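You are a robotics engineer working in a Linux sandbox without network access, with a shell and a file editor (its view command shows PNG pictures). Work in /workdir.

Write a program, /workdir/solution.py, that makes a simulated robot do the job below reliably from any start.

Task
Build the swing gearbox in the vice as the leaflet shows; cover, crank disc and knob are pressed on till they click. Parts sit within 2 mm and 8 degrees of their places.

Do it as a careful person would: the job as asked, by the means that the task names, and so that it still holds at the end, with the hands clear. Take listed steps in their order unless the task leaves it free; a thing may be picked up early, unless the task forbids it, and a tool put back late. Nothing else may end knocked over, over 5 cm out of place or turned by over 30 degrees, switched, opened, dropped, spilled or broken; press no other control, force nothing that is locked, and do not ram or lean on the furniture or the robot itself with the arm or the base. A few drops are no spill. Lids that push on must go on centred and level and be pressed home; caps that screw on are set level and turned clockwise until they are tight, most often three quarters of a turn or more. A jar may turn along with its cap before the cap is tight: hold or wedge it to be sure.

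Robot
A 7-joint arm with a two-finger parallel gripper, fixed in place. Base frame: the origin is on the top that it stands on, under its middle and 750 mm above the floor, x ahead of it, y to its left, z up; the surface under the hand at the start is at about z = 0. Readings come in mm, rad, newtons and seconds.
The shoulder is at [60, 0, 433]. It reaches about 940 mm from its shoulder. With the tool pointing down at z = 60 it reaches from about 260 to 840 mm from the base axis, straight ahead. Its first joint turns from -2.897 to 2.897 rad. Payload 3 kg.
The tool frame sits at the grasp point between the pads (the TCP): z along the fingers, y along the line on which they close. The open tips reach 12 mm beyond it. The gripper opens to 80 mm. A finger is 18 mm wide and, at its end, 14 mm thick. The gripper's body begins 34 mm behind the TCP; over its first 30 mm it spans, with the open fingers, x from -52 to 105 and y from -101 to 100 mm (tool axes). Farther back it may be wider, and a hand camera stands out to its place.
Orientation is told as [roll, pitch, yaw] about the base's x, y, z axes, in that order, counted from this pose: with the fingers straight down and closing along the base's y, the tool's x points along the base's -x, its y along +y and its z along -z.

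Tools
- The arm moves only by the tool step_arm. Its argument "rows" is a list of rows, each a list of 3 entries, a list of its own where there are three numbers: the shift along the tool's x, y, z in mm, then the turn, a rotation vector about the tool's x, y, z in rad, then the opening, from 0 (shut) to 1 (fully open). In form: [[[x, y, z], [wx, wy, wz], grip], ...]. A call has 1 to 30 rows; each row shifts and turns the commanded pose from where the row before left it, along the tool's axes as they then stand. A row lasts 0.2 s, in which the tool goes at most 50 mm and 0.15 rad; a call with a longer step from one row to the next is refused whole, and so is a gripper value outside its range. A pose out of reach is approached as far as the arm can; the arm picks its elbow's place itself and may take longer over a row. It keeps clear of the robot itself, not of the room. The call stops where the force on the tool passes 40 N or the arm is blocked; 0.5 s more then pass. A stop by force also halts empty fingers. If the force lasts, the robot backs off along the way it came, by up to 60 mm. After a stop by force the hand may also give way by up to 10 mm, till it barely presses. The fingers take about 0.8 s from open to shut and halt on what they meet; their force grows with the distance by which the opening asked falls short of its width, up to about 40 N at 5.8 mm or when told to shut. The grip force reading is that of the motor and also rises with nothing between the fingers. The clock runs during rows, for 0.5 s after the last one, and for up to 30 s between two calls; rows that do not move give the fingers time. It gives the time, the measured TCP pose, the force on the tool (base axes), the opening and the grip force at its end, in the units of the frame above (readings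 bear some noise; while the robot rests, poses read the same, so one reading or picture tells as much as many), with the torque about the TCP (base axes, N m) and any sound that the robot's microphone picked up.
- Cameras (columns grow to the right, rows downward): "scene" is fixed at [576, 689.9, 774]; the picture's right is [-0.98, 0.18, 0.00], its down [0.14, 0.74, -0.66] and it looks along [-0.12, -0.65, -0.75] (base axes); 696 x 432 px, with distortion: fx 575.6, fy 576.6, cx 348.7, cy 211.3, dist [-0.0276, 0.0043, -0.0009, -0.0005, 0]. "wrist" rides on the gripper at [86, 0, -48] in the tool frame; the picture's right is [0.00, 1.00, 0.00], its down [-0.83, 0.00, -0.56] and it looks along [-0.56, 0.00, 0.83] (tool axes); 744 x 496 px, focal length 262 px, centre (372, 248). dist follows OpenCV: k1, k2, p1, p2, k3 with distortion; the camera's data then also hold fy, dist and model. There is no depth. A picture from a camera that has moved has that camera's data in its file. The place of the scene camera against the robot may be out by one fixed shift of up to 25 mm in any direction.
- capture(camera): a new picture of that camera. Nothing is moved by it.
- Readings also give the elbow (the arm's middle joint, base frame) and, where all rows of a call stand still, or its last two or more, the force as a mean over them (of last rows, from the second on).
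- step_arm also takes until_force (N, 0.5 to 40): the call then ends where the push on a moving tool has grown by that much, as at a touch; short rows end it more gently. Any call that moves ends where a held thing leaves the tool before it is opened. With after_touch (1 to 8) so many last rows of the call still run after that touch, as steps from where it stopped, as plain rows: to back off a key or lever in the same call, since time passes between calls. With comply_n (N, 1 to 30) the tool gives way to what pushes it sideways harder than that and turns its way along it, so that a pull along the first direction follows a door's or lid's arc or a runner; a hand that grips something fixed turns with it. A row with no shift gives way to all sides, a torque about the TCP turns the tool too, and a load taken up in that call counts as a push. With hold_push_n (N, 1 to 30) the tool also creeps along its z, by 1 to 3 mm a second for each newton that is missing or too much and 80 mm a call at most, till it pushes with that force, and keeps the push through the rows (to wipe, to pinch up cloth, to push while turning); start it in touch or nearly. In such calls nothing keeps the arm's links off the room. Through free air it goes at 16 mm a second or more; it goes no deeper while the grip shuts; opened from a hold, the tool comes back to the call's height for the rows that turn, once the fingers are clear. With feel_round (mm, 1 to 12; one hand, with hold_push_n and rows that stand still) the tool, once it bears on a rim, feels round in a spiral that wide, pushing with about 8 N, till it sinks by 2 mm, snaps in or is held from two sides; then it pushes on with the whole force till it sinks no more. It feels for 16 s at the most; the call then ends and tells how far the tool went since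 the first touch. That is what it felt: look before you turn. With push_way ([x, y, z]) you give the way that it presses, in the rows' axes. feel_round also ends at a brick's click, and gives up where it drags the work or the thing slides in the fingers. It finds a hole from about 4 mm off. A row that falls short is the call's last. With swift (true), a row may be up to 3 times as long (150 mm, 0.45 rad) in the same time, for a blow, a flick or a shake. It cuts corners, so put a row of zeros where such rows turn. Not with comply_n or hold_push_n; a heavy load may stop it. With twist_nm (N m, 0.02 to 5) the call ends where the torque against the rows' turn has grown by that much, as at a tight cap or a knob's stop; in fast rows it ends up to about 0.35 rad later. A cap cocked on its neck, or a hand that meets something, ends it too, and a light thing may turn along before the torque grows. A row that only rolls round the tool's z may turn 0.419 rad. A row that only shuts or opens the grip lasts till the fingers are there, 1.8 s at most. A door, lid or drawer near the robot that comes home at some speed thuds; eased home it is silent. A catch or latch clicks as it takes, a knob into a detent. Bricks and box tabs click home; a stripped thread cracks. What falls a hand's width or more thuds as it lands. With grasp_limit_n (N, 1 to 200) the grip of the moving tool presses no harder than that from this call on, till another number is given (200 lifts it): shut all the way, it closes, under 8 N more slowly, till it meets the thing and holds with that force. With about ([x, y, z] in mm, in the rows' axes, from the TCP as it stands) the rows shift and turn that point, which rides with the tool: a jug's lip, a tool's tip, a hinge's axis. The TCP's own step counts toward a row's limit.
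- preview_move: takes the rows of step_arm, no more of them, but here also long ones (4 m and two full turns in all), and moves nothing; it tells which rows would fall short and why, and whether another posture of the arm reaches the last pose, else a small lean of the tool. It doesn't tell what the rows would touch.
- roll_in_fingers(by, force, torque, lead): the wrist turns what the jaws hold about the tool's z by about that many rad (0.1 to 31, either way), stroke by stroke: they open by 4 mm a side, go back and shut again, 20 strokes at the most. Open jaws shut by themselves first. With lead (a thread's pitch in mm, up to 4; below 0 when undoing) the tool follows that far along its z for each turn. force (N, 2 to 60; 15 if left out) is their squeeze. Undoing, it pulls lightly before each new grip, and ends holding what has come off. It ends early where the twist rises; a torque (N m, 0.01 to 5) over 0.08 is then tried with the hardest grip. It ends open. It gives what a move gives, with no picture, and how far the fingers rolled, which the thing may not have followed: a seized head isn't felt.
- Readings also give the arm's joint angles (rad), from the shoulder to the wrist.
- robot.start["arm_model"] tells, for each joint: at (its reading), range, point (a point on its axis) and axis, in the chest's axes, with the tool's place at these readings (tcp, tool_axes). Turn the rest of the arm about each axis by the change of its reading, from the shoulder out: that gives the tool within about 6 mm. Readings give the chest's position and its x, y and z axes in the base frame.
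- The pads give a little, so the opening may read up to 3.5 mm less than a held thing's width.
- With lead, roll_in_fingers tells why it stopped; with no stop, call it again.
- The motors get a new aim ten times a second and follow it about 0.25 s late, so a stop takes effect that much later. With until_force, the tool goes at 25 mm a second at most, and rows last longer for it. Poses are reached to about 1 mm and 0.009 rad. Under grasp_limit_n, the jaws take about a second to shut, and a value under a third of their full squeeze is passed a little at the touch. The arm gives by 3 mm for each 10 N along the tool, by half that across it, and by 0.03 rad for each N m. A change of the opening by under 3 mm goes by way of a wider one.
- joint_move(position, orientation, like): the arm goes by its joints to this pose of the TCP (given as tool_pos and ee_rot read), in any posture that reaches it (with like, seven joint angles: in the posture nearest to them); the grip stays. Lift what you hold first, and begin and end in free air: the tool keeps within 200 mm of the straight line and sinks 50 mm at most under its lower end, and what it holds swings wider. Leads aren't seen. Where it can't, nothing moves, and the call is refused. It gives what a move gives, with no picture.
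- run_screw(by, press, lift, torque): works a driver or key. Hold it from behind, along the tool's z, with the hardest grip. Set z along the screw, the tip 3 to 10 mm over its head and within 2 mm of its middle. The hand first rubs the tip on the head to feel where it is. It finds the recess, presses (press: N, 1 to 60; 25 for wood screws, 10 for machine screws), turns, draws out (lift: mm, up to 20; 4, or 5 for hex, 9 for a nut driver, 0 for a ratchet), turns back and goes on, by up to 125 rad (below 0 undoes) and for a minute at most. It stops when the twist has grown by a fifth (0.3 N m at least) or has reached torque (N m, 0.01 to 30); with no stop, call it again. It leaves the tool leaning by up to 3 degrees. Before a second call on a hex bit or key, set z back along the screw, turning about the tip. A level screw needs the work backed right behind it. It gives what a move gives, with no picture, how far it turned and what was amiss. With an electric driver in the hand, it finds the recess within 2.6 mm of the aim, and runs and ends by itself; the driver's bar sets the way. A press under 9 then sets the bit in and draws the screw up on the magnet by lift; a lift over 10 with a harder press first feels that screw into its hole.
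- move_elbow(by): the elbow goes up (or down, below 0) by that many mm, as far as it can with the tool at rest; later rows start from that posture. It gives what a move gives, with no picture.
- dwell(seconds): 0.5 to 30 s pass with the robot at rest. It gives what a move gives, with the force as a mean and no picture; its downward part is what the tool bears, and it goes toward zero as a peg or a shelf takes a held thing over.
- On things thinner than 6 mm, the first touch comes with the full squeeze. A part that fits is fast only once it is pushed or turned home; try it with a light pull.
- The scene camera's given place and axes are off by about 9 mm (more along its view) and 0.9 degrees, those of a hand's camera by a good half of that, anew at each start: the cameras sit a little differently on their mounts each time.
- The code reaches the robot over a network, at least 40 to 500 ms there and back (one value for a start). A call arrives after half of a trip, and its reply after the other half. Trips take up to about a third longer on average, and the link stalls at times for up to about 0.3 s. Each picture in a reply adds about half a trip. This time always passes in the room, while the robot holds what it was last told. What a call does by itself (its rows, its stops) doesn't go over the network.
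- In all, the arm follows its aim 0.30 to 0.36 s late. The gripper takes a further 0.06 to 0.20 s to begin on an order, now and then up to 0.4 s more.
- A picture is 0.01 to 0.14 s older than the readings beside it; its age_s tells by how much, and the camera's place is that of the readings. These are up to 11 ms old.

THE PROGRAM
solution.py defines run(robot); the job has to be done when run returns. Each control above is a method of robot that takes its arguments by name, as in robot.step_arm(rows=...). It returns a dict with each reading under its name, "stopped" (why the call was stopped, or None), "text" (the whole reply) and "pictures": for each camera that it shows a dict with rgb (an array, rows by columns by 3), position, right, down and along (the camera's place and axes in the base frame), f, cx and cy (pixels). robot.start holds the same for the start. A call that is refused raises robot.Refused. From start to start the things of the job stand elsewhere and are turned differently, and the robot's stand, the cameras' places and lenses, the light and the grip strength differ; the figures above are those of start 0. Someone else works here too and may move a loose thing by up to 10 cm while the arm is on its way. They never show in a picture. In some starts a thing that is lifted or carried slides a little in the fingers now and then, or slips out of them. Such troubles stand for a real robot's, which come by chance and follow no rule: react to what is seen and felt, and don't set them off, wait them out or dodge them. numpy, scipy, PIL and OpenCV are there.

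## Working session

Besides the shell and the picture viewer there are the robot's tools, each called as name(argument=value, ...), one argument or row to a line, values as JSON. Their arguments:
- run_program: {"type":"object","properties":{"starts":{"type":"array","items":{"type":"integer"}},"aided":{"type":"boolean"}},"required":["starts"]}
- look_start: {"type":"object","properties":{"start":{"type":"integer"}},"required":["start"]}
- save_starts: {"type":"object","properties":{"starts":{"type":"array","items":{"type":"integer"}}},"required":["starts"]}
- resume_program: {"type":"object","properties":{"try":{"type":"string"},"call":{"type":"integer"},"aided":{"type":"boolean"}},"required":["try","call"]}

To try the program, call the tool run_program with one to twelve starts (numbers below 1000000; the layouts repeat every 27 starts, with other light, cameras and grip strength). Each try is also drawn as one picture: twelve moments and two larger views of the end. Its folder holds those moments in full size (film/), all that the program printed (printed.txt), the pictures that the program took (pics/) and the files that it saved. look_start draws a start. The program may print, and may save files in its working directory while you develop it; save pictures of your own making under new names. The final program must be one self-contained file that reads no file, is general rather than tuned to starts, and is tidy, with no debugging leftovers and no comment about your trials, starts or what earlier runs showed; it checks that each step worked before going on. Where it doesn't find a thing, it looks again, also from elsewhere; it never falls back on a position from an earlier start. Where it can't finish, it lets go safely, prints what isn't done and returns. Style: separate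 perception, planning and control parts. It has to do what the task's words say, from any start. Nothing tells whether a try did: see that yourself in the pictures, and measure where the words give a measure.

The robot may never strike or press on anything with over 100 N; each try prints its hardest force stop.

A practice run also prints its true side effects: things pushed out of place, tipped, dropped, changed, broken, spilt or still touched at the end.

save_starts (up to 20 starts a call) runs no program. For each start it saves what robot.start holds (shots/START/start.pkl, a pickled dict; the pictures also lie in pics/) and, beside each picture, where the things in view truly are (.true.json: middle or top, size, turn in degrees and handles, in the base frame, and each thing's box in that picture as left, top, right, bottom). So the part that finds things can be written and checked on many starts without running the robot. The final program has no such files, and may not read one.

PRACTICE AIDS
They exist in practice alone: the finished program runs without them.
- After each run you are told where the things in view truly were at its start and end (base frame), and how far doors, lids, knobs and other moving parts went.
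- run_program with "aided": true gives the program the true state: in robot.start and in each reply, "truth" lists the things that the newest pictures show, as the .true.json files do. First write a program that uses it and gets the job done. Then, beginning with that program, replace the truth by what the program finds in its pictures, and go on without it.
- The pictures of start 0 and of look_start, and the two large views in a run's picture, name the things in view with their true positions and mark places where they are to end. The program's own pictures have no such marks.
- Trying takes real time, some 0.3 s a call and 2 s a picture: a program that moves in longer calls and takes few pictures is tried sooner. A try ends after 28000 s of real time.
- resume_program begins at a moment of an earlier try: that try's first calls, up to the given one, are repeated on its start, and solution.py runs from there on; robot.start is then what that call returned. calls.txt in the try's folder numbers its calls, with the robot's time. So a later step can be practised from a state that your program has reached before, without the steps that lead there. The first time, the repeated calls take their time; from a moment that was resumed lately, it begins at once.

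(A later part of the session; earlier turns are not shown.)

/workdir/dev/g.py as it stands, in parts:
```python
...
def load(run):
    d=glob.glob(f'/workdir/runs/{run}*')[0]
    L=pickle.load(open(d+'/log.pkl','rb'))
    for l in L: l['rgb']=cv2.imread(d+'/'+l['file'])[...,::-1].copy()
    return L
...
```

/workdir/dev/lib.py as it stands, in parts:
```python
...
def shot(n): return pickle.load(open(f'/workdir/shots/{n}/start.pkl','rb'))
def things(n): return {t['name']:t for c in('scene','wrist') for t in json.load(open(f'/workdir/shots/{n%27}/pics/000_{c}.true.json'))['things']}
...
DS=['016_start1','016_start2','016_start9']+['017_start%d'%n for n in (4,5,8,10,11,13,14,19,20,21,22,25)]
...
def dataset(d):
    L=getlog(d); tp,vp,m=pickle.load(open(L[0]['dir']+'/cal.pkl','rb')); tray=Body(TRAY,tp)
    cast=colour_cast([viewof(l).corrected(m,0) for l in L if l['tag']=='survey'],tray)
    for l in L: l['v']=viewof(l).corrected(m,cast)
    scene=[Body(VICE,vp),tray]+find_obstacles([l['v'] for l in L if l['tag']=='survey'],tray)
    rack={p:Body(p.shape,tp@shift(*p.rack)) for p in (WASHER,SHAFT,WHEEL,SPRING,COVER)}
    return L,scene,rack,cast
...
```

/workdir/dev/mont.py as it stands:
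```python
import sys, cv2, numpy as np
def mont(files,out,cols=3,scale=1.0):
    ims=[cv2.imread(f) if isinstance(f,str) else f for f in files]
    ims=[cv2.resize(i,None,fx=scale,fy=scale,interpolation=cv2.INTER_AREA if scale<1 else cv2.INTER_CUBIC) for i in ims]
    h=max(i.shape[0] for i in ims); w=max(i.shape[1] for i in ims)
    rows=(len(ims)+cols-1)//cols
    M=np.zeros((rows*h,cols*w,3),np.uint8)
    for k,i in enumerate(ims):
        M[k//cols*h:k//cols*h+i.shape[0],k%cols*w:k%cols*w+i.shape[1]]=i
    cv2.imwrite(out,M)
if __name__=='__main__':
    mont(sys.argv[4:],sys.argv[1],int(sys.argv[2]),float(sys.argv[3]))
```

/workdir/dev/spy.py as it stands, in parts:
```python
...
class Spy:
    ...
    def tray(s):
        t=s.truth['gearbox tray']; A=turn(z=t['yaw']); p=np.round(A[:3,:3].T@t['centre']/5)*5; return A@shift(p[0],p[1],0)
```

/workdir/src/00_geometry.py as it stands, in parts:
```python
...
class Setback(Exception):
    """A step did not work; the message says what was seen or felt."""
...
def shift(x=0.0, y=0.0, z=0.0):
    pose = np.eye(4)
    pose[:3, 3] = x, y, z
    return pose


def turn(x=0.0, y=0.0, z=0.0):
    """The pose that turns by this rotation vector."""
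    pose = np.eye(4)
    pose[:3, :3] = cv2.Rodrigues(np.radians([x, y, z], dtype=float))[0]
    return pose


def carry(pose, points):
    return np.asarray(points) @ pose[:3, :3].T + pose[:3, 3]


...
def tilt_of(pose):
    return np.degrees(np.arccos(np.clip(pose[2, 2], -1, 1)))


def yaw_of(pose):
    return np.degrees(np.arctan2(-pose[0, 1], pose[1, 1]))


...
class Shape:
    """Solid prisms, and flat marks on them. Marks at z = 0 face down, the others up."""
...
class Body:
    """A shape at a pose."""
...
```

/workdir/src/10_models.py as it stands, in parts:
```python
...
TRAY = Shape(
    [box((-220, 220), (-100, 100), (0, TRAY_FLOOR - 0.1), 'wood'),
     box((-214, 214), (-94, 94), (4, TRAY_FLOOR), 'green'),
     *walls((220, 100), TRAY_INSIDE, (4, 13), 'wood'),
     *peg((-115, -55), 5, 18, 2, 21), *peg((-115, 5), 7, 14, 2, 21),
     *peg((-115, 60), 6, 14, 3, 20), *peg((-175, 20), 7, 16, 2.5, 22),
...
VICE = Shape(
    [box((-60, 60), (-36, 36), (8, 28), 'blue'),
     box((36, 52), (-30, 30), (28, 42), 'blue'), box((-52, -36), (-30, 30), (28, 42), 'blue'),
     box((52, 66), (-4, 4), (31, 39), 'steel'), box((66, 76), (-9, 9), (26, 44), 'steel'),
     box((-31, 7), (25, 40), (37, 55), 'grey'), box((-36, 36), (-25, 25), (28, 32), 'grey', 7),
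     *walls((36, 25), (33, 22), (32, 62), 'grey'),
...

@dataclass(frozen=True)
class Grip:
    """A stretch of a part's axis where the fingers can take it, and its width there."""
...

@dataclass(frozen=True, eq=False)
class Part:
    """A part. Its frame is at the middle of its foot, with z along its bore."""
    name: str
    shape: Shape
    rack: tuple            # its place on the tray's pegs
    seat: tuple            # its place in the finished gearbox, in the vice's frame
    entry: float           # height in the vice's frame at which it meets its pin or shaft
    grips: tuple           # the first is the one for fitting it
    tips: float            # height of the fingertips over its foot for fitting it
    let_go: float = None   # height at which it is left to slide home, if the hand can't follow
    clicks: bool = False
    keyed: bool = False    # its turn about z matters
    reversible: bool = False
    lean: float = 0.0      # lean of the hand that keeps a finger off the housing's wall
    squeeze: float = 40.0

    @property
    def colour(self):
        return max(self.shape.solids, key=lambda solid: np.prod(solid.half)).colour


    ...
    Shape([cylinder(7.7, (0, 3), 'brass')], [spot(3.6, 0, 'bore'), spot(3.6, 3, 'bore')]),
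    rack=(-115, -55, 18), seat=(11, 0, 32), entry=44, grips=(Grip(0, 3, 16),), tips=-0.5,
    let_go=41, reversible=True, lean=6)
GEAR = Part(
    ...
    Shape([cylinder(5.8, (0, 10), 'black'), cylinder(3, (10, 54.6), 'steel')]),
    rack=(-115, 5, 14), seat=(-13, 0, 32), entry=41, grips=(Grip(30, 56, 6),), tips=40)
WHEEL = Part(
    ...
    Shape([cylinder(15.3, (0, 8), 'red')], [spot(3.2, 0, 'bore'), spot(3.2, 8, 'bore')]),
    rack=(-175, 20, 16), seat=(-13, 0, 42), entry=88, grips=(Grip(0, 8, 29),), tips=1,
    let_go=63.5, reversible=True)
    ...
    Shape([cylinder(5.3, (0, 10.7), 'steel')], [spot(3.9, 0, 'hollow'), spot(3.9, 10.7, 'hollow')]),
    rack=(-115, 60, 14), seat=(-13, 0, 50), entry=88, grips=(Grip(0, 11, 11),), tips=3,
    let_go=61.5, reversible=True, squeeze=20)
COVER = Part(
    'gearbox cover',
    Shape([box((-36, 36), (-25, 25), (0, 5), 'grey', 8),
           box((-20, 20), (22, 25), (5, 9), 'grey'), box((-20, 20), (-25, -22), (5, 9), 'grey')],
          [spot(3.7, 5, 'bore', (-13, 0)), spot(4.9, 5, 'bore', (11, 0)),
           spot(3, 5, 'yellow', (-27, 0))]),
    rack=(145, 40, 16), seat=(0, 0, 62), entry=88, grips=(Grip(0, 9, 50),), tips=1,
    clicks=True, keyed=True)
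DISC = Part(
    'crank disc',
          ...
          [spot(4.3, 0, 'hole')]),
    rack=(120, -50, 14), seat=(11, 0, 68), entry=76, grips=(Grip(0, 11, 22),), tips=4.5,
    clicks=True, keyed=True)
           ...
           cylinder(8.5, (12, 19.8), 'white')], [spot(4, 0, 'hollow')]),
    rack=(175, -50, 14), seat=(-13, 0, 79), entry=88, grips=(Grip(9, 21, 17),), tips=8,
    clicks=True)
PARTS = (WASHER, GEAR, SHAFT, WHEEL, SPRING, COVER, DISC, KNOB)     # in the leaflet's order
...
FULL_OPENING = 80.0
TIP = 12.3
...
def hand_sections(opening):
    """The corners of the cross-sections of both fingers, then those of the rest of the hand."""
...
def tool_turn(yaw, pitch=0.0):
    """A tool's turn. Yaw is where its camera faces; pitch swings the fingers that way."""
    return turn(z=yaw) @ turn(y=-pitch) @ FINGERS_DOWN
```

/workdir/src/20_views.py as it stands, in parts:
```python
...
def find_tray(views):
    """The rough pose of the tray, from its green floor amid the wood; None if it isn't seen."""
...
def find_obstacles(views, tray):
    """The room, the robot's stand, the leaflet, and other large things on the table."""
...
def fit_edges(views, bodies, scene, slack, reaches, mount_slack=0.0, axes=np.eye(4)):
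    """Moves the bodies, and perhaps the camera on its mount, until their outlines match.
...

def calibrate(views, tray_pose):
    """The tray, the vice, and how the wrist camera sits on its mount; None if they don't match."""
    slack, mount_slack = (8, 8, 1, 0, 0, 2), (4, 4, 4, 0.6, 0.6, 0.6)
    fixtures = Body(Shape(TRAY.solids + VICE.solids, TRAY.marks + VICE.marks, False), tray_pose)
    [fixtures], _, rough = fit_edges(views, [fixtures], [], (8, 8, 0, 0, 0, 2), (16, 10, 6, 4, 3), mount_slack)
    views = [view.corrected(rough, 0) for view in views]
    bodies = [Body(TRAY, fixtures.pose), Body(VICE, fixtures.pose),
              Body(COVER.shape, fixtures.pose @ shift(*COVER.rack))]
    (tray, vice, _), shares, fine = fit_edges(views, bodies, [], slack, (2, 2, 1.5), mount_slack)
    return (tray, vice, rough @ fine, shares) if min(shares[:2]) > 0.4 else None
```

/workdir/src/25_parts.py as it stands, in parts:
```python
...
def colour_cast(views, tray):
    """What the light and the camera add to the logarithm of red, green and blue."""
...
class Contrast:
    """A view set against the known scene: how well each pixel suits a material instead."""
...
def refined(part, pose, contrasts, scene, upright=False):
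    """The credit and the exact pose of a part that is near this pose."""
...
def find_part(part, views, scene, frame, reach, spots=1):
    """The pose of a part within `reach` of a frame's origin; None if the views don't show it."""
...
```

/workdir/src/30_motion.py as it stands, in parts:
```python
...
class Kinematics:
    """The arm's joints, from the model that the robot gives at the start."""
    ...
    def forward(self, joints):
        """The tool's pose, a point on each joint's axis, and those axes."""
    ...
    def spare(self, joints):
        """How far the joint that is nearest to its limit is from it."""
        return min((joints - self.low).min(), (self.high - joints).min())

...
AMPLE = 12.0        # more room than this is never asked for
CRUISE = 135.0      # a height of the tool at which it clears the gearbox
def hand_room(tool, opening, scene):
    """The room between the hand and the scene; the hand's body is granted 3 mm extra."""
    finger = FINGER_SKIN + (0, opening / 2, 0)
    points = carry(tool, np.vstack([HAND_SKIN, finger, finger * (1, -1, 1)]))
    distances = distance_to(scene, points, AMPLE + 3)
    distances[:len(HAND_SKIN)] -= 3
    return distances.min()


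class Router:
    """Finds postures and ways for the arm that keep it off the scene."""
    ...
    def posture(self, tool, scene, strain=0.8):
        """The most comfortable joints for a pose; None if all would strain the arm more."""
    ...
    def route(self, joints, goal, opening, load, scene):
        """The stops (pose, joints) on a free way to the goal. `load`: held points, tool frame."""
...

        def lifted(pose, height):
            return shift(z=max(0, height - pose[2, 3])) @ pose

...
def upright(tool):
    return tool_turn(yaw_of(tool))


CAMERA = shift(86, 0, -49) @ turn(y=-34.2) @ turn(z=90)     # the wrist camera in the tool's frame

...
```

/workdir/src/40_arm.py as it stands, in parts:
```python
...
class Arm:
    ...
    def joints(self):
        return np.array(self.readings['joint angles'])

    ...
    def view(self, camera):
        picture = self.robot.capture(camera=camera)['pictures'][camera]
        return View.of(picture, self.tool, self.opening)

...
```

```bash
cd /workdir && python - <<'E'
p='/workdir/src/10_models.py'; s=open(p).read()
i=s.index("@dataclass(frozen=True)\nclass Grip"); j=s.index("@dataclass(frozen=True, eq=False)\nclass Part")
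s=s[:i]+s[j:]
def rep(a,b):
    global s
    assert a in s,a
    s=s.replace(a,b)
rep("    grips: tuple           # the first is the one for fitting it\n","    width: float           # its width between the fingers that fit it\n")
rep("grips=(Grip(0, 3, 16),)","width=16")
rep("entry=44,\n    grips=(Grip(27, 41, 8), Grip(6, 27, 12)), tips=28.5","entry=44, width=8, tips=28.5")
rep("grips=(Grip(30, 56, 6),)","width=6")
rep("grips=(Grip(0, 8, 29),)","width=30")
rep("grips=(Grip(0, 11, 11),)","width=11.5")
rep("grips=(Grip(0, 9, 50),)","width=50")
rep("grips=(Grip(0, 11, 22),), tips=4.5","width=22, tips=4.8")
rep("grips=(Grip(9, 21, 17),)","width=17")
rep("    reversible: bool = False\n","    flat_sided: bool = False\n    reversible: bool = False\n")
rep("tips=1,\n    clicks=True, keyed=True)","tips=1,\n    clicks=True, keyed=True, flat_sided=True)")
rep("lean=6","lean=8")
open(p,'w').write(s)
E
cat > src/27_workplace.py <<'E'
# ---- What is known -------------------------------------------------------------------

class Workplace:
    """The fixed things, the camera's calibration, and the parts' poses where they are known."""

    def __init__(self, views):
        rough = find_tray(views)
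        if rough is None:
            raise Setback('the tray is not seen')
        self.tray, self.vice, self.mount = calibrate(views, rough)
        self.cast = colour_cast([view.corrected(self.mount, 0) for view in views], self.tray)
        self.obstacles = find_obstacles([self.corrected(view) for view in views], self.tray)
        self.poses = {}

    def corrected(self, view):
        return view.corrected(self.mount, self.cast)

    def scene(self, without=None):
        parts = [Body(part.shape, pose) for part, pose in self.poses.items() if part is not without]
        return [*parts, self.vice, self.tray, *self.obstacles]

    def seat(self, part):
        return self.vice.pose @ shift(*part.seat)

    def rack(self, part):
        return self.tray.pose @ shift(*part.rack)

    def take_stock(self, parts, views):
        """Looks for these parts on their pegs, and for the rest of them all over the table."""
        for part in parts:
            self.poses.pop(part, None)
        scene = self.scene()
        contrasts = [Contrast(view, scene) for view in views]
        for part in parts:
            belief, pose = refined(part, self.rack(part), contrasts, scene, upright=True)
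            if belief > 0:
                self.poses[part] = pose
        for part in sorted(set(parts) - set(self.poses), key=lambda part: -part.shape.radius):
            pose = find_part(part, views, self.scene(), self.tray.pose, (360, 290), spots=3)
            if pose is not None:
                self.poses[part] = pose


E
cat > src/35_grasps.py <<'E'
# ---- Grasps --------------------------------------------------------------------------

APPROACH = 35.0     # the last stretch to a part is straight
LEAST_ROOM = 0.6
PAD_MIDDLE = 3.5


@dataclass(frozen=True, eq=False)
class Grasp:
    """The poses of the tool and of the part as it is taken, and the fingers' openings."""
    tool: np.ndarray
    part_pose: np.ndarray
    width: float
    opening: float
    for_fitting: bool


def best_opening(tool, width, scene):
    """The room on the way in and out with the best opening, and that opening."""
    way = [tool, tool @ shift(z=-12), tool @ shift(z=-APPROACH), shift(z=15) @ tool]
    best = (-np.inf, 0.0)
    for gap in (2.5, 4, 6):
        room = AMPLE
        for pose in way:
            room = min(room, hand_room(pose, width + 2 * gap, scene))
            if room < LEAST_ROOM:
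                return best
        best = max(best, (min(room, gap) + 0.1 * (room + gap), width + 2 * gap))
    return best


def fitting_pose(part, vice, height):
    """The pose of a held part over its seat."""
    return vice.pose @ shift(*part.seat[:2], height) @ turn(y=-part.lean)


def fitting_grasp(part, pose, vice, router, scene):
    """A grasp from straight above in which an upright part can be fitted; or None."""
    def hold(spin, rise=0.0):
        return shift(z=part.tips + rise + TIP) @ tool_turn(spin)

    if tilt_of(pose) > 1:
        return None
    spins = range(0, 360, 180 if part.flat_sided else 10)
    rooms, rolls = {}, {}
    for spin in spins:
        tool = fitting_pose(part, vice, part.let_go or part.seat[2]) @ hold(spin)
        if (joints := router.posture(tool, scene)) is not None:
            rooms[spin], rolls[spin] = hand_room(tool, part.width + 4, scene), joints[6]
    good = [spin for spin in rooms if rooms[spin] > min(3, max(rooms.values()) - 0.2)]
    for rise in (0.0, 1.3):
        options = []
        for spin in good if part.keyed else spins:
            tool = pose @ hold(spin, rise)
            room, opening = best_opening(tool, part.width, scene)
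            if room > 0 and (joints := router.posture(tool, scene)) is not None:
                for end in [spin] if part.keyed else good:
                    merit = room - abs(joints[2]) - 0.1 * abs(joints[6] - rolls[end])
                    part_pose = pose @ turn(z=spin - end)
                    options.append((merit, Grasp(tool, part_pose, part.width, opening, True)))
        if options:
            return max(options, key=lambda option: option[0])[1]
    return None


def pinch(part, hold):
    """The width of a part between the pads in a hold, and the length along which they touch."""
    heights = np.arange(0.25, part.shape.high[2], 0.5)
    x, _, z = carry(inv(hold), heights[:, None] * (0, 0, 1)).T
    inside = 9 - np.max([abs(x), abs(z - PAD_MIDDLE), 0.57 * (abs(x) + z - PAD_MIDDLE)], axis=0)
    widths = np.max([2 * (solid.centre[1] + solid.half[1]) * (abs(heights - solid.centre[2]) < solid.half[2])
                     for solid in part.shape.solids], axis=0)
    width = widths[inside > -2].max(initial=0)
    return width, 0.5 * np.sum((inside > 1.5) & (widths == width))


PITCHES = np.array([tool_turn(0, pitch) for pitch in range(-60, 47, 2)])
HAND_CORNERS = np.vstack(hand_sections(0)[2:]).reshape(-1, 3)
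FINGER_CORNERS = hand_sections(0)[0].reshape(-1, 3)


def setting_down(part, held):
    """The cost and the tool's pose over the table that leave a held part most nearly upright."""
    ups = PITCHES[:, 2, :3]
    touching = np.max(-ups @ carry(held, part.shape.points).T, axis=1)
    heights = np.max([touching, np.max(-ups @ FINGER_CORNERS.T, axis=1) + 1,
                      np.max(-ups @ HAND_CORNERS.T, axis=1) + 6], axis=0)
    rising = ups @ held[:3, 2]
    tilts = np.degrees(np.arccos(np.clip(abs(rising) if part.reversible else rising, -1, 1)))
    costs = tilts + 2 * (heights - touching) ** 2 + 2 * (heights - touching)
    return costs.min(), shift(z=heights[costs.argmin()]) @ PITCHES[costs.argmin()]


def turning_grasp(part, pose, vice, router, scene):
    """The grasp in which a part can be set down most nearly upright; or None."""
    if not part.flat_sided:
        axis, tilt = pose[:3, 2], tilt_of(pose)
        towards = np.degrees(np.arctan2(axis[1], axis[0]))
        spin = 0 if 5 < tilt < 175 else (yaw_of(vice.pose) - towards) * np.sign(axis[2])
        pose = shift(*pose[:3, 3]) @ turn(z=towards) @ turn(y=tilt) @ turn(z=spin)
    spins = [pose @ turn(z=spin) for spin in range(0, 360, 180 if part.flat_sided else 15)]
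    options = []
    for pitch in range(-180, 180, 4):
        turns = np.array(spins) @ tool_turn(0, pitch)
        frames = np.array(spins)[(turns[:, 2, 2] < -0.45) & (abs(turns[:, 2, 1]) < 0.45)]
        places = itertools.product(np.arange(-6, part.shape.high[2] + 7, 2.5), (0, 2.5, 5, 7))
        for height, aside in places if len(frames) else ():
            hold = shift(-aside * np.sign(pitch), 0, height) @ tool_turn(0, pitch) @ shift(z=-PAD_MIDDLE)
            width, length = pinch(part, hold)
            tools = frames @ hold
            tools = tools[np.min(tools[:, 2, :3] @ HAND_CORNERS.T + tools[:, 2, 3:], axis=1) > 5]
            if len(tools) and length >= min(4, part.shape.high[2] / 3):
                cost = setting_down(part, inv(hold))[0] + 40 / length
                options += [(cost + 4 * tool[2, 2], tool, width) for tool in tools]
    best, least = None, np.inf
    for cost, tool, width in sorted(options, key=lambda option: option[0]):
        if cost > least - 1:
            break
        room, opening = best_opening(tool, width, [*scene, Body(part.shape, pose)])
        if room > 0 and cost + 8 / room < least and all(
                router.posture(tool @ shift(z=-back), scene, 1.3) is not None for back in (0, APPROACH)):
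            best, least = Grasp(tool, pose, width, opening, False), cost + 8 / room
    return best


def free_spot(part, held, tray, router, scene):
    """The tool's pose that sets a held part down before the tray, with room to take it anew."""
    _, down = setting_down(part, held)
    swings = [down, *(shift(z=15) @ tool_turn(0, pitch) for pitch in (-50, 30))]
    for y, x, yaw in itertools.product((-170, -220), (0, -70, 70, -140, 140), (270, 0, 180, 90, 315, 225)):
        spot_frame = tray.pose @ shift(x, y) @ turn(z=yaw)
        tools = [shift(z=AMPLE) @ spot_frame @ swing for swing in swings]
        if (all(norm((body.pose - spot_frame)[:2, 3]) > 65 for body in scene)
                and all(hand_room(tool, FULL_OPENING, scene) > AMPLE - 2 for tool in tools)
                and all(router.posture(tool, scene) is not None for tool in tools)):
            return spot_frame @ down
    raise Setback('there is no free spot on the table')


E
python - <<'E'
p='/workdir/src/20_views.py'; s=open(p).read()
i=s.index("def calibrate")
s=s[:i]+'''def calibrate(views, tray_pose):
    """The tray, the vice, and how the wrist camera sits on its mount."""
    mount_slack = (4, 4, 4, 0.6, 0.6, 0.6)
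    fixtures = Body(Shape(TRAY.solids + VICE.solids, TRAY.marks + VICE.marks, False), tray_pose)
    [fixtures], _, rough = fit_edges(views, [fixtures], [], (8, 8, 0, 0, 0, 2),
                                     (16, 10, 6, 4, 3), mount_slack)
    views = [view.corrected(rough, 0) for view in views]
    bodies = [Body(TRAY, fixtures.pose), Body(VICE, fixtures.pose),
              Body(COVER.shape, fixtures.pose @ shift(*COVER.rack))]
    (tray, vice, _), shares, fine = fit_edges(views, bodies, [], (8, 8, 0.5, 0, 0, 2),
                                              (2, 2, 1.5), mount_slack)
    if min(shares[:2]) < 0.7:
        raise Setback('the edges of the tray and the vice are not seen clearly')
    return tray, vice, rough @ fine


'''
open(p,'w').write(s)
E
cd dev; cat > t_plan.py <<'E'
from lib import *
TR=pickle.load(open('true.pkl','rb'))
for d in DS[int(sys.argv[1])::2]:
    n=int(d[9:]); L,scene,rack,cast=dataset(d); vice,tray=scene[:2]; R=Router(Kinematics(shot(n)),tray); poses={p:TR[d,p.name] for p in PARTS}; o=''; t0=time.time()
    q=np.array(L[4]['read']['joint angles'])
    for p in PARTS:
        sc=[Body(k.shape,P) for k,P in poses.items() if k is not p]+scene; o+=' |'+p.name.split()[1][:3]
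        for it in range(4):
            t=time.time(); g=fitting_grasp(p,poses[p],vice,R,sc) or turning_grasp(p,poses[p],vice,R,sc)
            if g is None: o+=' NONE'; break
            held=inv(g.tool)@g.part_pose
            try:
                q=R.route(q,g.tool@shift(z=-APPROACH),g.opening,np.zeros((0,3)),sc+[Body(p.shape,poses[p])])[-1][1]
                q=R.posture(shift(z=40)@g.tool,sc,9)
                goal=fitting_pose(p,vice,max(70,p.entry+8))@inv(held) if g.for_fitting else shift(z=20)@free_spot(p,held,tray,R,sc)
                q=R.route(q,goal,g.width,carry(held,p.shape.points),sc)[-1][1]
            except Setback as e: o+=' '+str(e); break
            if g.for_fitting: o+=' o%.0f y%.0f'%(g.opening-g.width,yaw_of(inv(vice.pose)@goal)); break
            P=shift(z=-20)@goal@held; tl=tilt_of(P); o+=' [T%.0f>%.0f p%.0f/%.0f w%.0f L%.0f r%.1f d%.1f %.0fs]'%(tilt_of(poses[p]),tl,180-tilt_of(g.tool),180-tilt_of(goal),*pinch(p,inv(held)),hand_room(g.tool,g.opening,sc),carry(P,p.shape.points)[:,2].min()-tray.pose[2,3],time.time()-t)
            if tl<35: poses[p]=shift(*P[:2,3],tray.pose[2,3])@turn(z=np.random.rand()*360)
            else:
                a=P[:3,2]; P=shift(*P[:3,3])@turn(z=np.degrees(np.arctan2(a[1],a[0])))@turn(y=90); poses[p]=shift(z=tray.pose[2,3]-carry(P,p.shape.points)[:,2].min())@P
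        poses[p]=vice.pose@shift(*p.seat)
    print(n,o,'%.0fs'%(time.time()-t0))
E
export OMP_NUM_THREADS=1 OPENBLAS_NUM_THREADS=1; python t_plan.py 0 & python t_plan.py 1; wait
```

```text
2  |was o12 y180 |gea [T37>0 p1/36 w13 L14 r9.7 d0.0 6s] o12 y50 |sha o12 y30 |whe o12 y140 |spr o12 y140 |cov o12 y180 |dis there is no free way for the arm |kno [T180>88 p36/56 w17 L4 r1.2 d-0.0 9s] [T90>2 p30/58 w17 L8 r3.0 d-0.0 2s] o12 y-150 27s
4  |was o12 y-180 |gea [T26>0 p10/36 w13 L14 r12.0 d-0.0 10s] there is no free way for the arm |sha o12 y140 |whe o12 y-40 |spr o12 y-40 |cov o12 y180 |dis o12 y-160 |kno o12 y-70 22s
8  |was o12 y-180 |gea o12 y130 |sha o12 y0 |whe o12 y130 |spr o12 y140 |cov there is no free way for the arm |dis [T14>0 p14/28 w22 L8 r3.7 d-0.0 3s] o12 y180 |kno [T180>86 p40/54 w13 L4 r3.4 d-0.0 2s] [T90>2 p30/58 w17 L8 r3.0 d0.0 2s] o12 y110 23s
11  |was o12 y-180 |gea o12 y-40 |sha o12 y30 |whe o12 y140 |spr o12 y140 |cov o12 y-180 |dis [T163>72 p35/56 w22 L8 r2.6 d-0.0 1s] [T90>6 p30/54 w22 L8 r2.8 d-0.0 1s] o12 y10 |kno o12 y-20 15s
14  |was o12 y0 |gea o12 y-50 |sha o12 y0 |whe o12 y130 |spr o12 y140 |cov o12 y180 |dis o12 y-130 |kno o12 y100 11s
20  |was there is no free way for the arm |gea o12 y50 |sha o12 y-40 |whe o12 y-40 |spr o12 y140 |cov o12 y-0 |dis o12 y130 |kno o12 y150 16s
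22  |was o12 y0 |gea o12 y40 |sha o12 y-10 |whe o12 y-140 |spr o12 y40 |cov o12 y180 |dis o12 y-50 |kno there is no free way for the arm 15s
1  |was o12 y0 |gea o12 y-130 |sha o12 y-40 |whe o12 y-40 |spr o12 y-40 |cov o12 y0 |dis [T20>0 p6/16 w22 L7 r2.2 d0.0 13s] o12 y-130 |kno [T180>86 p40/54 w13 L4 r6.1 d-0.0 2s] there is no free way for the arm 27s
9  |was o12 y-180 |gea [T16>0 p0/16 w13 L13 r11.9 d-0.0 24s] o12 y130 |sha o12 y40 |whe o12 y150 |spr o12 y140 |cov o12 y180 |dis [T53>4 p13/36 w22 L6 r3.4 d0.0 4s] o12 y-30 |kno o12 y70 38s
5  |was o12 y-180 |gea o12 y-50 |sha o12 y30 |whe o12 y140 |spr o12 y140 |cov o12 y180 |dis [T162>108 p19/36 w22 L4 r1.3 d-0.0 17s] [T90>2 p34/54 w22 L8 r2.6 d0.2 1s] o12 y130 |kno o12 y40 29s
10  |was o12 y0 |gea [T38>0 p2/36 w13 L14 r10.6 d0.0 7s] o12 y-140 |sha o12 y10 |whe o12 y50 |spr o12 y-140 |cov o12 y180 |dis [T0>0 p0/0 w22 L6 r2.7 d-0.0 9s] o12 y130 |kno o12 y10 28s
13  |was o12 y-180 |gea o12 y-130 |sha o12 y-140 |whe o12 y50 |spr o12 y-40 |cov o12 y0 |dis [T19>0 p6/16 w22 L7 r2.2 d0.0 11s] o12 y160 |kno o12 y100 22s
19  |was o12 y-180 |gea o12 y40 |sha o12 y-140 |whe o12 y130 |spr o12 y40 |cov o12 y-0 |dis o12 y150 |kno o12 y-110 12s
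21  |was o12 y180 |gea o12 y-50 |sha o12 y10 |whe o12 y-10 |spr o12 y140 |cov o12 y-0 |dis o12 y130 |kno there is no free way for the arm 27s
25  |was o12 y180 |gea [T111>14 p55/42 w13 L8 r2.8 d-0.0 2s] o12 y-130 |sha o12 y30 |whe o12 y-140 |spr o12 y140 |cov o12 y180 |dis o12 y20 |kno [T180>86 p40/54 w13 L4 r9.9 d0.0 2s] [T90>2 p30/58 w17 L8 r3.0 d-0.0 2s] o12 y50 17s
```

```bash
cd /workdir && python - <<'E'
p='/workdir/src/30_motion.py'; s=open(p).read()
i=s.index("        def lifted(pose, height):"); j=s.index("CAMERA = shift")
s=s[:i]+'''        def over(place, height, roll):
            """The stop with the fingers straight down at a place and the last joint at `roll`."""
            bearing = np.degrees(np.arctan2(place[1], place[0]))
            pose = shift(*place[:2], height) @ tool_turn(bearing)
            posture = self.posture(pose, scene, np.inf)
            if posture is None:
                return pose, None
            return pose @ turn(z=np.degrees(roll - posture[6])), np.r_[posture[:6], roll]

        def lifted(pose, height):
            higher = shift(z=height - pose[2, 3]) @ pose
            return [(higher, self.posture(higher, scene, np.inf))] if height > pose[2, 3] + 3 else []

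        def ways():
            yield []
            for height in (CRUISE - 40, CRUISE, CRUISE + 35, CRUISE + 80):
                up, down = lifted(start, height), lifted(goal, height)
                yield up + down
                halfway = (start + goal)[:2, 3] / 2
                yield up + [over(halfway, height, (joints[6] + last[6]) / 2)] + down
                yield up + [over(self.hub, height, posture[6]) for posture in (joints, last)] + down

        start, last = self.kinematics.forward(joints)[0], self.posture(goal, scene, np.inf)
        for way in ways() if last is not None else ():
            postures = [joints, *(posture for _, posture in way), last]
            if all(p is not None for p in postures) and all(map(free, postures, postures[1:])):
                return [*way, (goal, last)]
        raise Setback('there is no free way for the arm')


'''+s[j:]
s=s.replace("granted 3 mm extra","granted 4 mm extra").replace("AMPLE + 3)","AMPLE + 4)").replace("-= 3\n","-= 4\n")
open(p,'w').write(s)
p='/workdir/src/35_grasps.py'; s=open(p).read()
s=s.replace("if cost > least - 1:","if cost > least - 2:").replace("HAND_CORNERS.T, axis=1) + 6]","HAND_CORNERS.T, axis=1) + 9]")
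open(p,'w').write(s)
E
cd dev; export OMP_NUM_THREADS=1 OPENBLAS_NUM_THREADS=1; (python t_plan.py 0 & python t_plan.py 1; wait) | sed 's/ o12 y-\?[0-9]*//g'
```

```text
2  |was |gea [T37>0 p1/36 w13 L14 r9.7 d0.0 2s] |sha |whe |spr |cov |dis there is no free way for the arm |kno [T180>90 p36/54 w17 L4 r1.2 d0.0 7s] [T90>4 p30/56 w17 L8 r3.0 d0.0 2s] 24s
4  |was |gea [T26>0 p10/16 w13 L16 r11.0 d0.0 2s] |sha |whe |spr |cov |dis |kno 15s
8  |was |gea |sha |whe |spr |cov there is no free way for the arm |dis [T14>0 p14/28 w22 L8 r3.7 d-0.0 1s] |kno [T180>88 p40/52 w13 L4 r3.4 d0.0 2s] [T90>4 p30/56 w17 L8 r3.0 d0.0 1s] 22s
11  |was |gea |sha |whe |spr |cov |dis [T163>74 p35/54 w22 L8 r2.6 d-0.0 1s] [T90>8 p30/52 w22 L8 r2.8 d0.0 1s] |kno 16s
14  |was |gea |sha |whe |spr |cov |dis |kno 12s
20  |was there is no free way for the arm |gea |sha |whe |spr |cov |dis |kno 18s
22  |was |gea |sha |whe |spr |cov |dis |kno 13s
1  |was |gea |sha |whe |spr |cov |dis [T20>0 p6/16 w22 L7 r2.2 d0.0 4s] |kno [T180>88 p40/52 w13 L4 r6.1 d0.0 2s] [T90>4 p30/56 w17 L8 r3.0 d0.0 2s] 21s
9  |was |gea [T16>0 p0/16 w13 L16 r9.5 d0.0 2s] |sha |whe |spr |cov |dis [T53>6 p13/34 w22 L6 r3.4 d0.0 4s] |kno 17s
5  |was |gea |sha |whe |spr |cov |dis [T162>110 p13/58 w22 L5 r1.0 d0.2 15s] [T90>8 p30/52 w22 L8 r2.8 d0.0 1s] |kno 29s
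10  |was |gea [T38>0 p2/40 w13 L14 r10.6 d0.0 2s] |sha |whe |spr |cov |dis [T0>0 p0/0 w22 L6 r2.7 d-0.0 5s] |kno 18s
13  |was |gea |sha |whe |spr |cov |dis [T19>0 p6/16 w22 L7 r2.2 d0.0 3s] |kno 15s
19  |was |gea |sha |whe |spr |cov |dis |kno 12s
21  |was |gea |sha |whe |spr |cov |dis |kno there is no free way for the arm 21s
25  |was |gea [T111>16 p35/60 w13 L10 r3.1 d0.0 2s] |sha |whe |spr |cov |dis |kno [T180>86 p60/34 w17 L6 r1.4 d-0.0 1s] [T90>0 p34/56 w17 L7 r2.8 d0.0 1s] 16s
```

```bash
cd /workdir/dev && cat > t_r.py <<'E'
from lib import *
for d in ('016_start2','017_start8','017_start20','017_start21'):
    n=int(d[9:]); L,scene,rack,cast=dataset(d); vice,tray=scene[:2]; R=Router(Kinematics(shot(n)),tray); K=R.kinematics
    print(n,K.low,K.high) if n==2 else 0
    for xy in ((0,-70),(145,40),(-115,-55),(250,-50),(0,0),(150,-120)):
        o=[]
        for z in (60,135,215):
            q=R.posture(tray.pose@shift(*xy,z)@tool_turn(180),scene,np.inf); o.append(None if q is None else (round(q[2],1),round(q[3],2),round(K.spare(q),2)))
        P=tray.pose@shift(*xy,135)
        print(n,xy,P[:2,3],*[tuple(map(float,a)) if a else a for a in o],[int(hand_room(P@tool_turn(y),80,scene)) for y in range(0,360,45)])
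E
python t_r.py
```

```text
2 [-2.86 -1.73 -2.86  0.1  -2.86 -0.58 -3.65] [2.86 1.73 2.86 3.04 2.86 3.12 2.08]
2 (0, -70) [491.87 215.44] (0.0, 2.35, 0.69) (0.0, 2.43, 0.61) (0.0, 2.46, 0.58) [12, 12, 12, 12, 12, 12, 12, 12]
2 (145, 40) [467.28  35.1 ] (-0.3, 2.45, 0.59) (0.0, 2.66, 0.38) (0.0, 2.7, 0.34) [12, 12, 12, 12, 12, 12, 12, 12]
2 (-115, -55) [583.73 286.23] (0.0, 1.94, 0.92) (0.0, 2.01, 1.02) (0.0, 2.05, 0.99) [12, 12, 12, 12, 12, 12, 12, 12]
2 (250, -50) [329.4   24.37] (-0.6, 2.84, 0.1) (-0.6, 2.9, 0.13) None [12, 12, 12, 12, 12, 12, 12, 12]
2 (0, 0) [541.41 165.98] (0.0, 2.26, 0.78) (0.0, 2.34, 0.7) (0.0, 2.37, 0.67) [12, 12, 12, 12, 12, 12, 12, 12]
2 (150, -120) [350.51 144.6 ] (0.0, 2.8, 0.23) (-0.3, 2.84, 0.19) (1.2, 2.92, 0.12) [12, 12, 12, 12, 12, 12, 12, 12]
8 (0, -70) [ 449.5  -194.89] (0.0, 2.49, 0.54) (0.0, 2.58, 0.46) (0.0, 2.61, 0.42) [12, 12, 12, 12, 12, 12, 12, 12]
8 (145, 40) [ 304.64 -305.07] (-0.3, 2.48, 0.56) (0.0, 2.72, 0.32) (0.0, 2.76, 0.28) [12, 12, 12, 12, 12, 12, 12, 12]
8 (-115, -55) [ 564.52 -209.74] (0.0, 2.13, 0.86) (0.0, 2.2, 0.83) (0.0, 2.24, 0.8) [12, 12, 12, 12, 12, 12, 12, 12]
8 (250, -50) [ 199.53 -215.21] None None None [12, 12, 12, 12, 12, 12, 12, 12]
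8 (0, 0) [ 449.59 -264.89] (0.0, 2.38, 0.65) (0.0, 2.46, 0.57) (0.0, 2.5, 0.54) [12, 12, 12, 12, 12, 12, 12, 12]
8 (150, -120) [ 299.44 -145.08] (0.0, 2.91, 0.13) (-0.9, 2.88, 0.16) None [12, 12, 12, 12, 12, 12, 12, 12]
20 (0, -70) [385.15 109.18] (0.0, 2.75, 0.28) (0.0, 2.86, 0.18) (0.0, 2.91, 0.13) [12, 12, 12, 12, 12, 12, 12, 12]
20 (145, 40) [360.46 -71.14] (-0.6, 2.63, 0.4) (-0.3, 2.87, 0.17) None [12, 12, 12, 12, 12, 12, 12, 12]
20 (-115, -55) [477.05 179.92] (0.0, 2.44, 0.6) (0.0, 2.52, 0.52) (0.0, 2.55, 0.48) [12, 12, 12, 12, 12, 12, 12, 12]
20 (250, -50) [222.58 -81.79] None None None [2, -6, 2, 12, 2, -6, 2, 12]
20 (0, 0) [434.66  59.7 ] (-0.3, 2.5, 0.54) (0.0, 2.75, 0.29) (0.0, 2.79, 0.24) [12, 12, 12, 12, 12, 12, 12, 12]
20 (150, -120) [243.75  38.43] None None None [12, 12, 12, 12, 12, 12, 12, 12]
21 (0, -70) [455.56 180.05] (0.0, 2.5, 0.54) (0.0, 2.58, 0.46) (0.0, 2.62, 0.42) [12, 12, 12, 12, 12, 12, 12, 12]
21 (145, 40) [431.01  -0.28] (-0.3, 2.51, 0.52) (-0.3, 2.74, 0.3) (0.0, 2.82, 0.22) [12, 12, 12, 12, 12, 12, 12, 12]
21 (-115, -55) [547.41 250.86] (0.0, 2.12, 0.86) (0.0, 2.2, 0.84) (0.0, 2.23, 0.81) [12, 12, 12, 12, 12, 12, 12, 12]
21 (250, -50) [293.14 -11.04] None None None [12, 12, 12, 12, 12, 12, 12, 12]
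21 (0, 0) [505.11 130.61] (-0.3, 2.33, 0.7) (0.0, 2.49, 0.55) (0.0, 2.52, 0.51) [12, 12, 12, 12, 12, 12, 12, 12]
21 (150, -120) [314.22 109.19] (0.0, 2.92, 0.12) (-0.9, 2.88, 0.15) None [12, 12, 12, 12, 12, 12, 12, 12]
```

```bash
cd /workdir/dev && sed -i "s/except Setback as e: o+=' '+str(e); break/except Setback as e:\n                o+=' '+str(e); f=e.__traceback__.tb_next.tb_frame.f_locals\n                if 'ways' in f:\n                    print(n,f['joints'],f['last'],f['start'][:3,3],f['goal'][:3,3])\n                    for w in f['ways']() if f['last'] is not None else (): Q=[f['joints'],*(x for _,x in w),f['last']]; print([None if x is None else '%.1f,%.1f,%.0f'%(x[2],x[6],f['room'](x)) for x in Q],[f['free'](a,b) for a,b in zip(Q,Q[1:]) if a is not None and b is not None])\n                break/; s/for d in DS\[int(sys.argv\[1\])::2\]:/for d in (DS[int(sys.argv[1])::2] if len(sys.argv[1])==1 else sys.argv[1:]):/" t_plan.py && (python t_plan.py 016_start2 017_start8 & python t_plan.py 017_start20 017_start21; wait) | cut -c1-200 | grep -v '|was'; python - <<'E'
from lib import *
print(sorted((int(norm(np.subtract(things(n)[p.name]['centre'][:2],(60,0)))),n,p.name[-4:]) for n in range(27) for p in PARTS if p.name in things(n))[:10])
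E
```

```text
20 [ 0.41  0.59  0.    2.45 -0.    0.11  1.72] [ 1.02  0.62 -0.6   2.56  1.03  0.35  1.82] [477.41 180.03  70.59] [428.3   53.2   82.97]
['0.0,1.7,12', '-0.6,1.8,7'] [False]
['0.0,1.7,12', '0.0,1.7,12', '0.0,-3.4,12', '-0.6,1.8,7'] [True, True, False]
['0.0,1.7,12', '0.0,1.7,12', '0.0,1.8,12', '0.0,-3.4,12', '-0.6,1.8,7'] [True, True, True, False]
['0.0,1.7,12', '0.0,1.7,12', '0.0,1.7,12', '0.0,1.8,12', '0.0,-3.4,12', '-0.6,1.8,7'] [True, True, True, True, False]
['0.0,1.7,12', '0.0,1.7,12', '0.0,-3.5,12', '-0.6,1.8,7'] [True, True, False]
['0.0,1.7,12', '0.0,1.7,12', '0.0,1.8,12', '0.0,-3.5,12', '-0.6,1.8,7'] [True, True, True, False]
['0.0,1.7,12', '0.0,1.7,12', '0.0,1.7,12', '0.0,1.8,12', '0.0,-3.5,12', '-0.6,1.8,7'] [True, True, True, True, False]
['0.0,1.7,12', '0.0,1.7,12', '0.3,-3.5,12', '-0.6,1.8,7'] [True, True, False]
['0.0,1.7,12', '0.0,1.7,12', '0.0,1.8,12', '0.3,-3.5,12', '-0.6,1.8,7'] [True, True, True, False]
['0.0,1.7,12', '0.0,1.7,12', '0.0,1.7,12', '0.0,1.8,12', '0.3,-3.5,12', '-0.6,1.8,7'] [True, True, True, True, False]
['0.0,1.7,12', '0.0,1.7,12', None, '-0.6,1.8,7'] [True]
['0.0,1.7,12', '0.0,1.7,12', '0.0,1.8,12', None, '-0.6,1.8,7'] [True, True]
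['0.0,1.7,12', '0.0,1.7,12', '0.0,1.7,12', '0.0,1.8,12', None, '-0.6,1.8,7'] [True, True, True]
21 [0.27 0.49 0.   2.49 0.   0.17 0.36] [ 0.79  0.57 -0.3   2.78  1.9   0.38 -0.61] [497.43 122.84 101.9 ] [268.13  48.21  52.11]
['0.0,0.4,6', '-0.3,-0.6,10'] [False]
['0.0,0.4,6', '0.0,-0.4,10', '-0.3,-0.6,10'] [True, False]
['0.0,0.4,6', '0.0,-0.1,12', '0.0,-0.4,10', '-0.3,-0.6,10'] [True, True, False]
['0.0,0.4,6', '0.0,0.4,12', '0.0,-0.6,12', '0.0,-0.4,10', '-0.3,-0.6,10'] [False, True, True, False]
['0.0,0.4,6', '0.0,0.4,12', None, '-0.3,-0.6,10'] [True]
['0.0,0.4,6', '0.0,0.4,12', '-0.3,-0.1,12', None, '-0.3,-0.6,10'] [True, True]
['0.0,0.4,6', '0.0,0.4,12', '0.0,0.4,12', '0.0,-0.6,12', None, '-0.3,-0.6,10'] [True, True, True]
['0.0,0.4,6', '0.0,0.4,12', None, '-0.3,-0.6,10'] [True]
['0.0,0.4,6', '0.0,0.4,12', '0.0,-0.1,12', None, '-0.3,-0.6,10'] [True, True]
['0.0,0.4,6', '0.0,0.4,12', '0.0,0.4,12', '0.0,-0.6,12', None, '-0.3,-0.6,10'] [True, True, True]
['0.0,0.4,6', '0.0,0.4,12', None, '-0.3,-0.6,10'] [True]
['0.0,0.4,6', '0.0,0.4,12', '0.0,-0.1,12', None, '-0.3,-0.6,10'] [True, True]
['0.0,0.4,6', '0.0,0.4,12', '0.0,0.4,12', '0.0,-0.6,12', None, '-0.3,-0.6,10'] [True, True, True]
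2 [ 0.33  0.54  0.    2.32  0.    0.29 -0.45] [ 1.65  1.12 -0.9   2.75  2.03  0.9   1.52] [541.32 165.86 109.54] [332.49  16.74  52.11]
['0.0,-0.5,12', '-0.9,1.5,12'] [False]
['0.0,-0.5,12', '-0.6,-2.7,12', '-0.9,1.5,12'] [True, False]
['0.0,-0.5,12', '0.0,0.5,12', '-0.6,-2.7,12', '-0.9,1.5,12'] [True, True, False]
['0.0,-0.5,12', '0.0,-0.5,12', '0.0,1.5,12', '-0.6,-2.7,12', '-0.9,1.5,12'] [False, True, True, False]
['0.0,-0.5,12', '0.0,-0.5,12', None, '-0.9,1.5,12'] [True]
['0.0,-0.5,12', '0.0,-0.5,12', '0.0,0.5,12', None, '-0.9,1.5,12'] [True, True]
['0.0,-0.5,12', '0.0,-0.5,12', '0.0,-0.5,12', '0.0,1.5,12', None, '-0.9,1.5,12'] [True, True, True]
['0.0,-0.5,12', '0.0,-0.5,12', None, '-0.9,1.5,12'] [True]
['0.0,-0.5,12', '0.0,-0.5,12', '0.0,0.5,12', None, '-0.9,1.5,12'] [True, True]
['0.0,-0.5,12', '0.0,-0.5,12', '0.0,-0.5,12', '0.0,1.5,12', None, '-0.9,1.5,12'] [True, True, True]
['0.0,-0.5,12', '0.0,-0.5,12', None, '-0.9,1.5,12'] [True]
['0.0,-0.5,12', '0.0,-0.5,12', '0.0,0.5,12', None, '-0.9,1.5,12'] [True, True]
['0.0,-0.5,12', '0.0,-0.5,12', '0.0,-0.5,12', '0.0,1.5,12', None, '-0.9,1.5,12'] [True, True, True]
8 [-0.36  0.6  -0.3   2.51  1.23  0.18  1.3 ] [ 0.15  0.62 -0.6   2.36  0.97  0.41  1.86] [ 304.83 -305.07   70.03] [ 449.62 -264.9   109.98]
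['-0.3,1.3,12', '-0.6,1.9,12'] [False]
['-0.3,1.3,12', '-0.3,1.5,12', '-0.6,1.9,12'] [True, False]
['-0.3,1.3,12', '-0.3,1.5,12', '0.0,1.6,12', '-0.6,1.9,12'] [True, True, False]
['-0.3,1.3,12', '-0.3,1.5,12', '0.0,1.3,12', '0.0,1.9,12', '-0.6,1.9,12'] [True, False, True, False]
['-0.3,1.3,12', '-0.3,1.8,12', '0.3,-3.4,12', '-0.6,1.9,12'] [True, True, False]
['-0.3,1.3,12', '-0.3,1.8,12', '0.0,1.6,12', '0.3,-3.4,12', '-0.6,1.9,12'] [True, True, True, False]
['-0.3,1.3,12', '-0.3,1.8,12', '0.0,1.3,12', '0.0,1.9,12', '0.3,-3.4,12', '-0.6,1.9,12'] [True, True, True, True, False]
['-0.3,1.3,12', '-0.9,1.7,12', '0.3,-3.5,12', '-0.6,1.9,12'] [True, True, False]
['-0.3,1.3,12', '-0.9,1.7,12', '0.0,1.6,12', '0.3,-3.5,12', '-0.6,1.9,12'] [True, True, True, False]
['-0.3,1.3,12', '-0.9,1.7,12', '0.0,1.3,12', '0.0,1.9,12', '0.3,-3.5,12', '-0.6,1.9,12'] [True, True, True, True, False]
['-0.3,1.3,12', None, '0.9,-3.4,12', '-0.6,1.9,12'] [False]
['-0.3,1.3,12', None, '0.0,1.6,12', '0.9,-3.4,12', '-0.6,1.9,12'] [True, False]
['-0.3,1.3,12', None, '0.0,1.3,12', '0.0,1.9,12', '0.9,-3.4,12', '-0.6,1.9,12'] [True, True, False]
[(208, 21, 'knob'), (218, 7, 'gear'), (272, 2, 'disc'), (290, 15, 'knob'), (309, 20, 'over'), (310, 11, 'knob'), (314, 26, 'disc'), (336, 16, 'heel'), (336, 16, 'sher'), (336, 22, 'heel')]
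```

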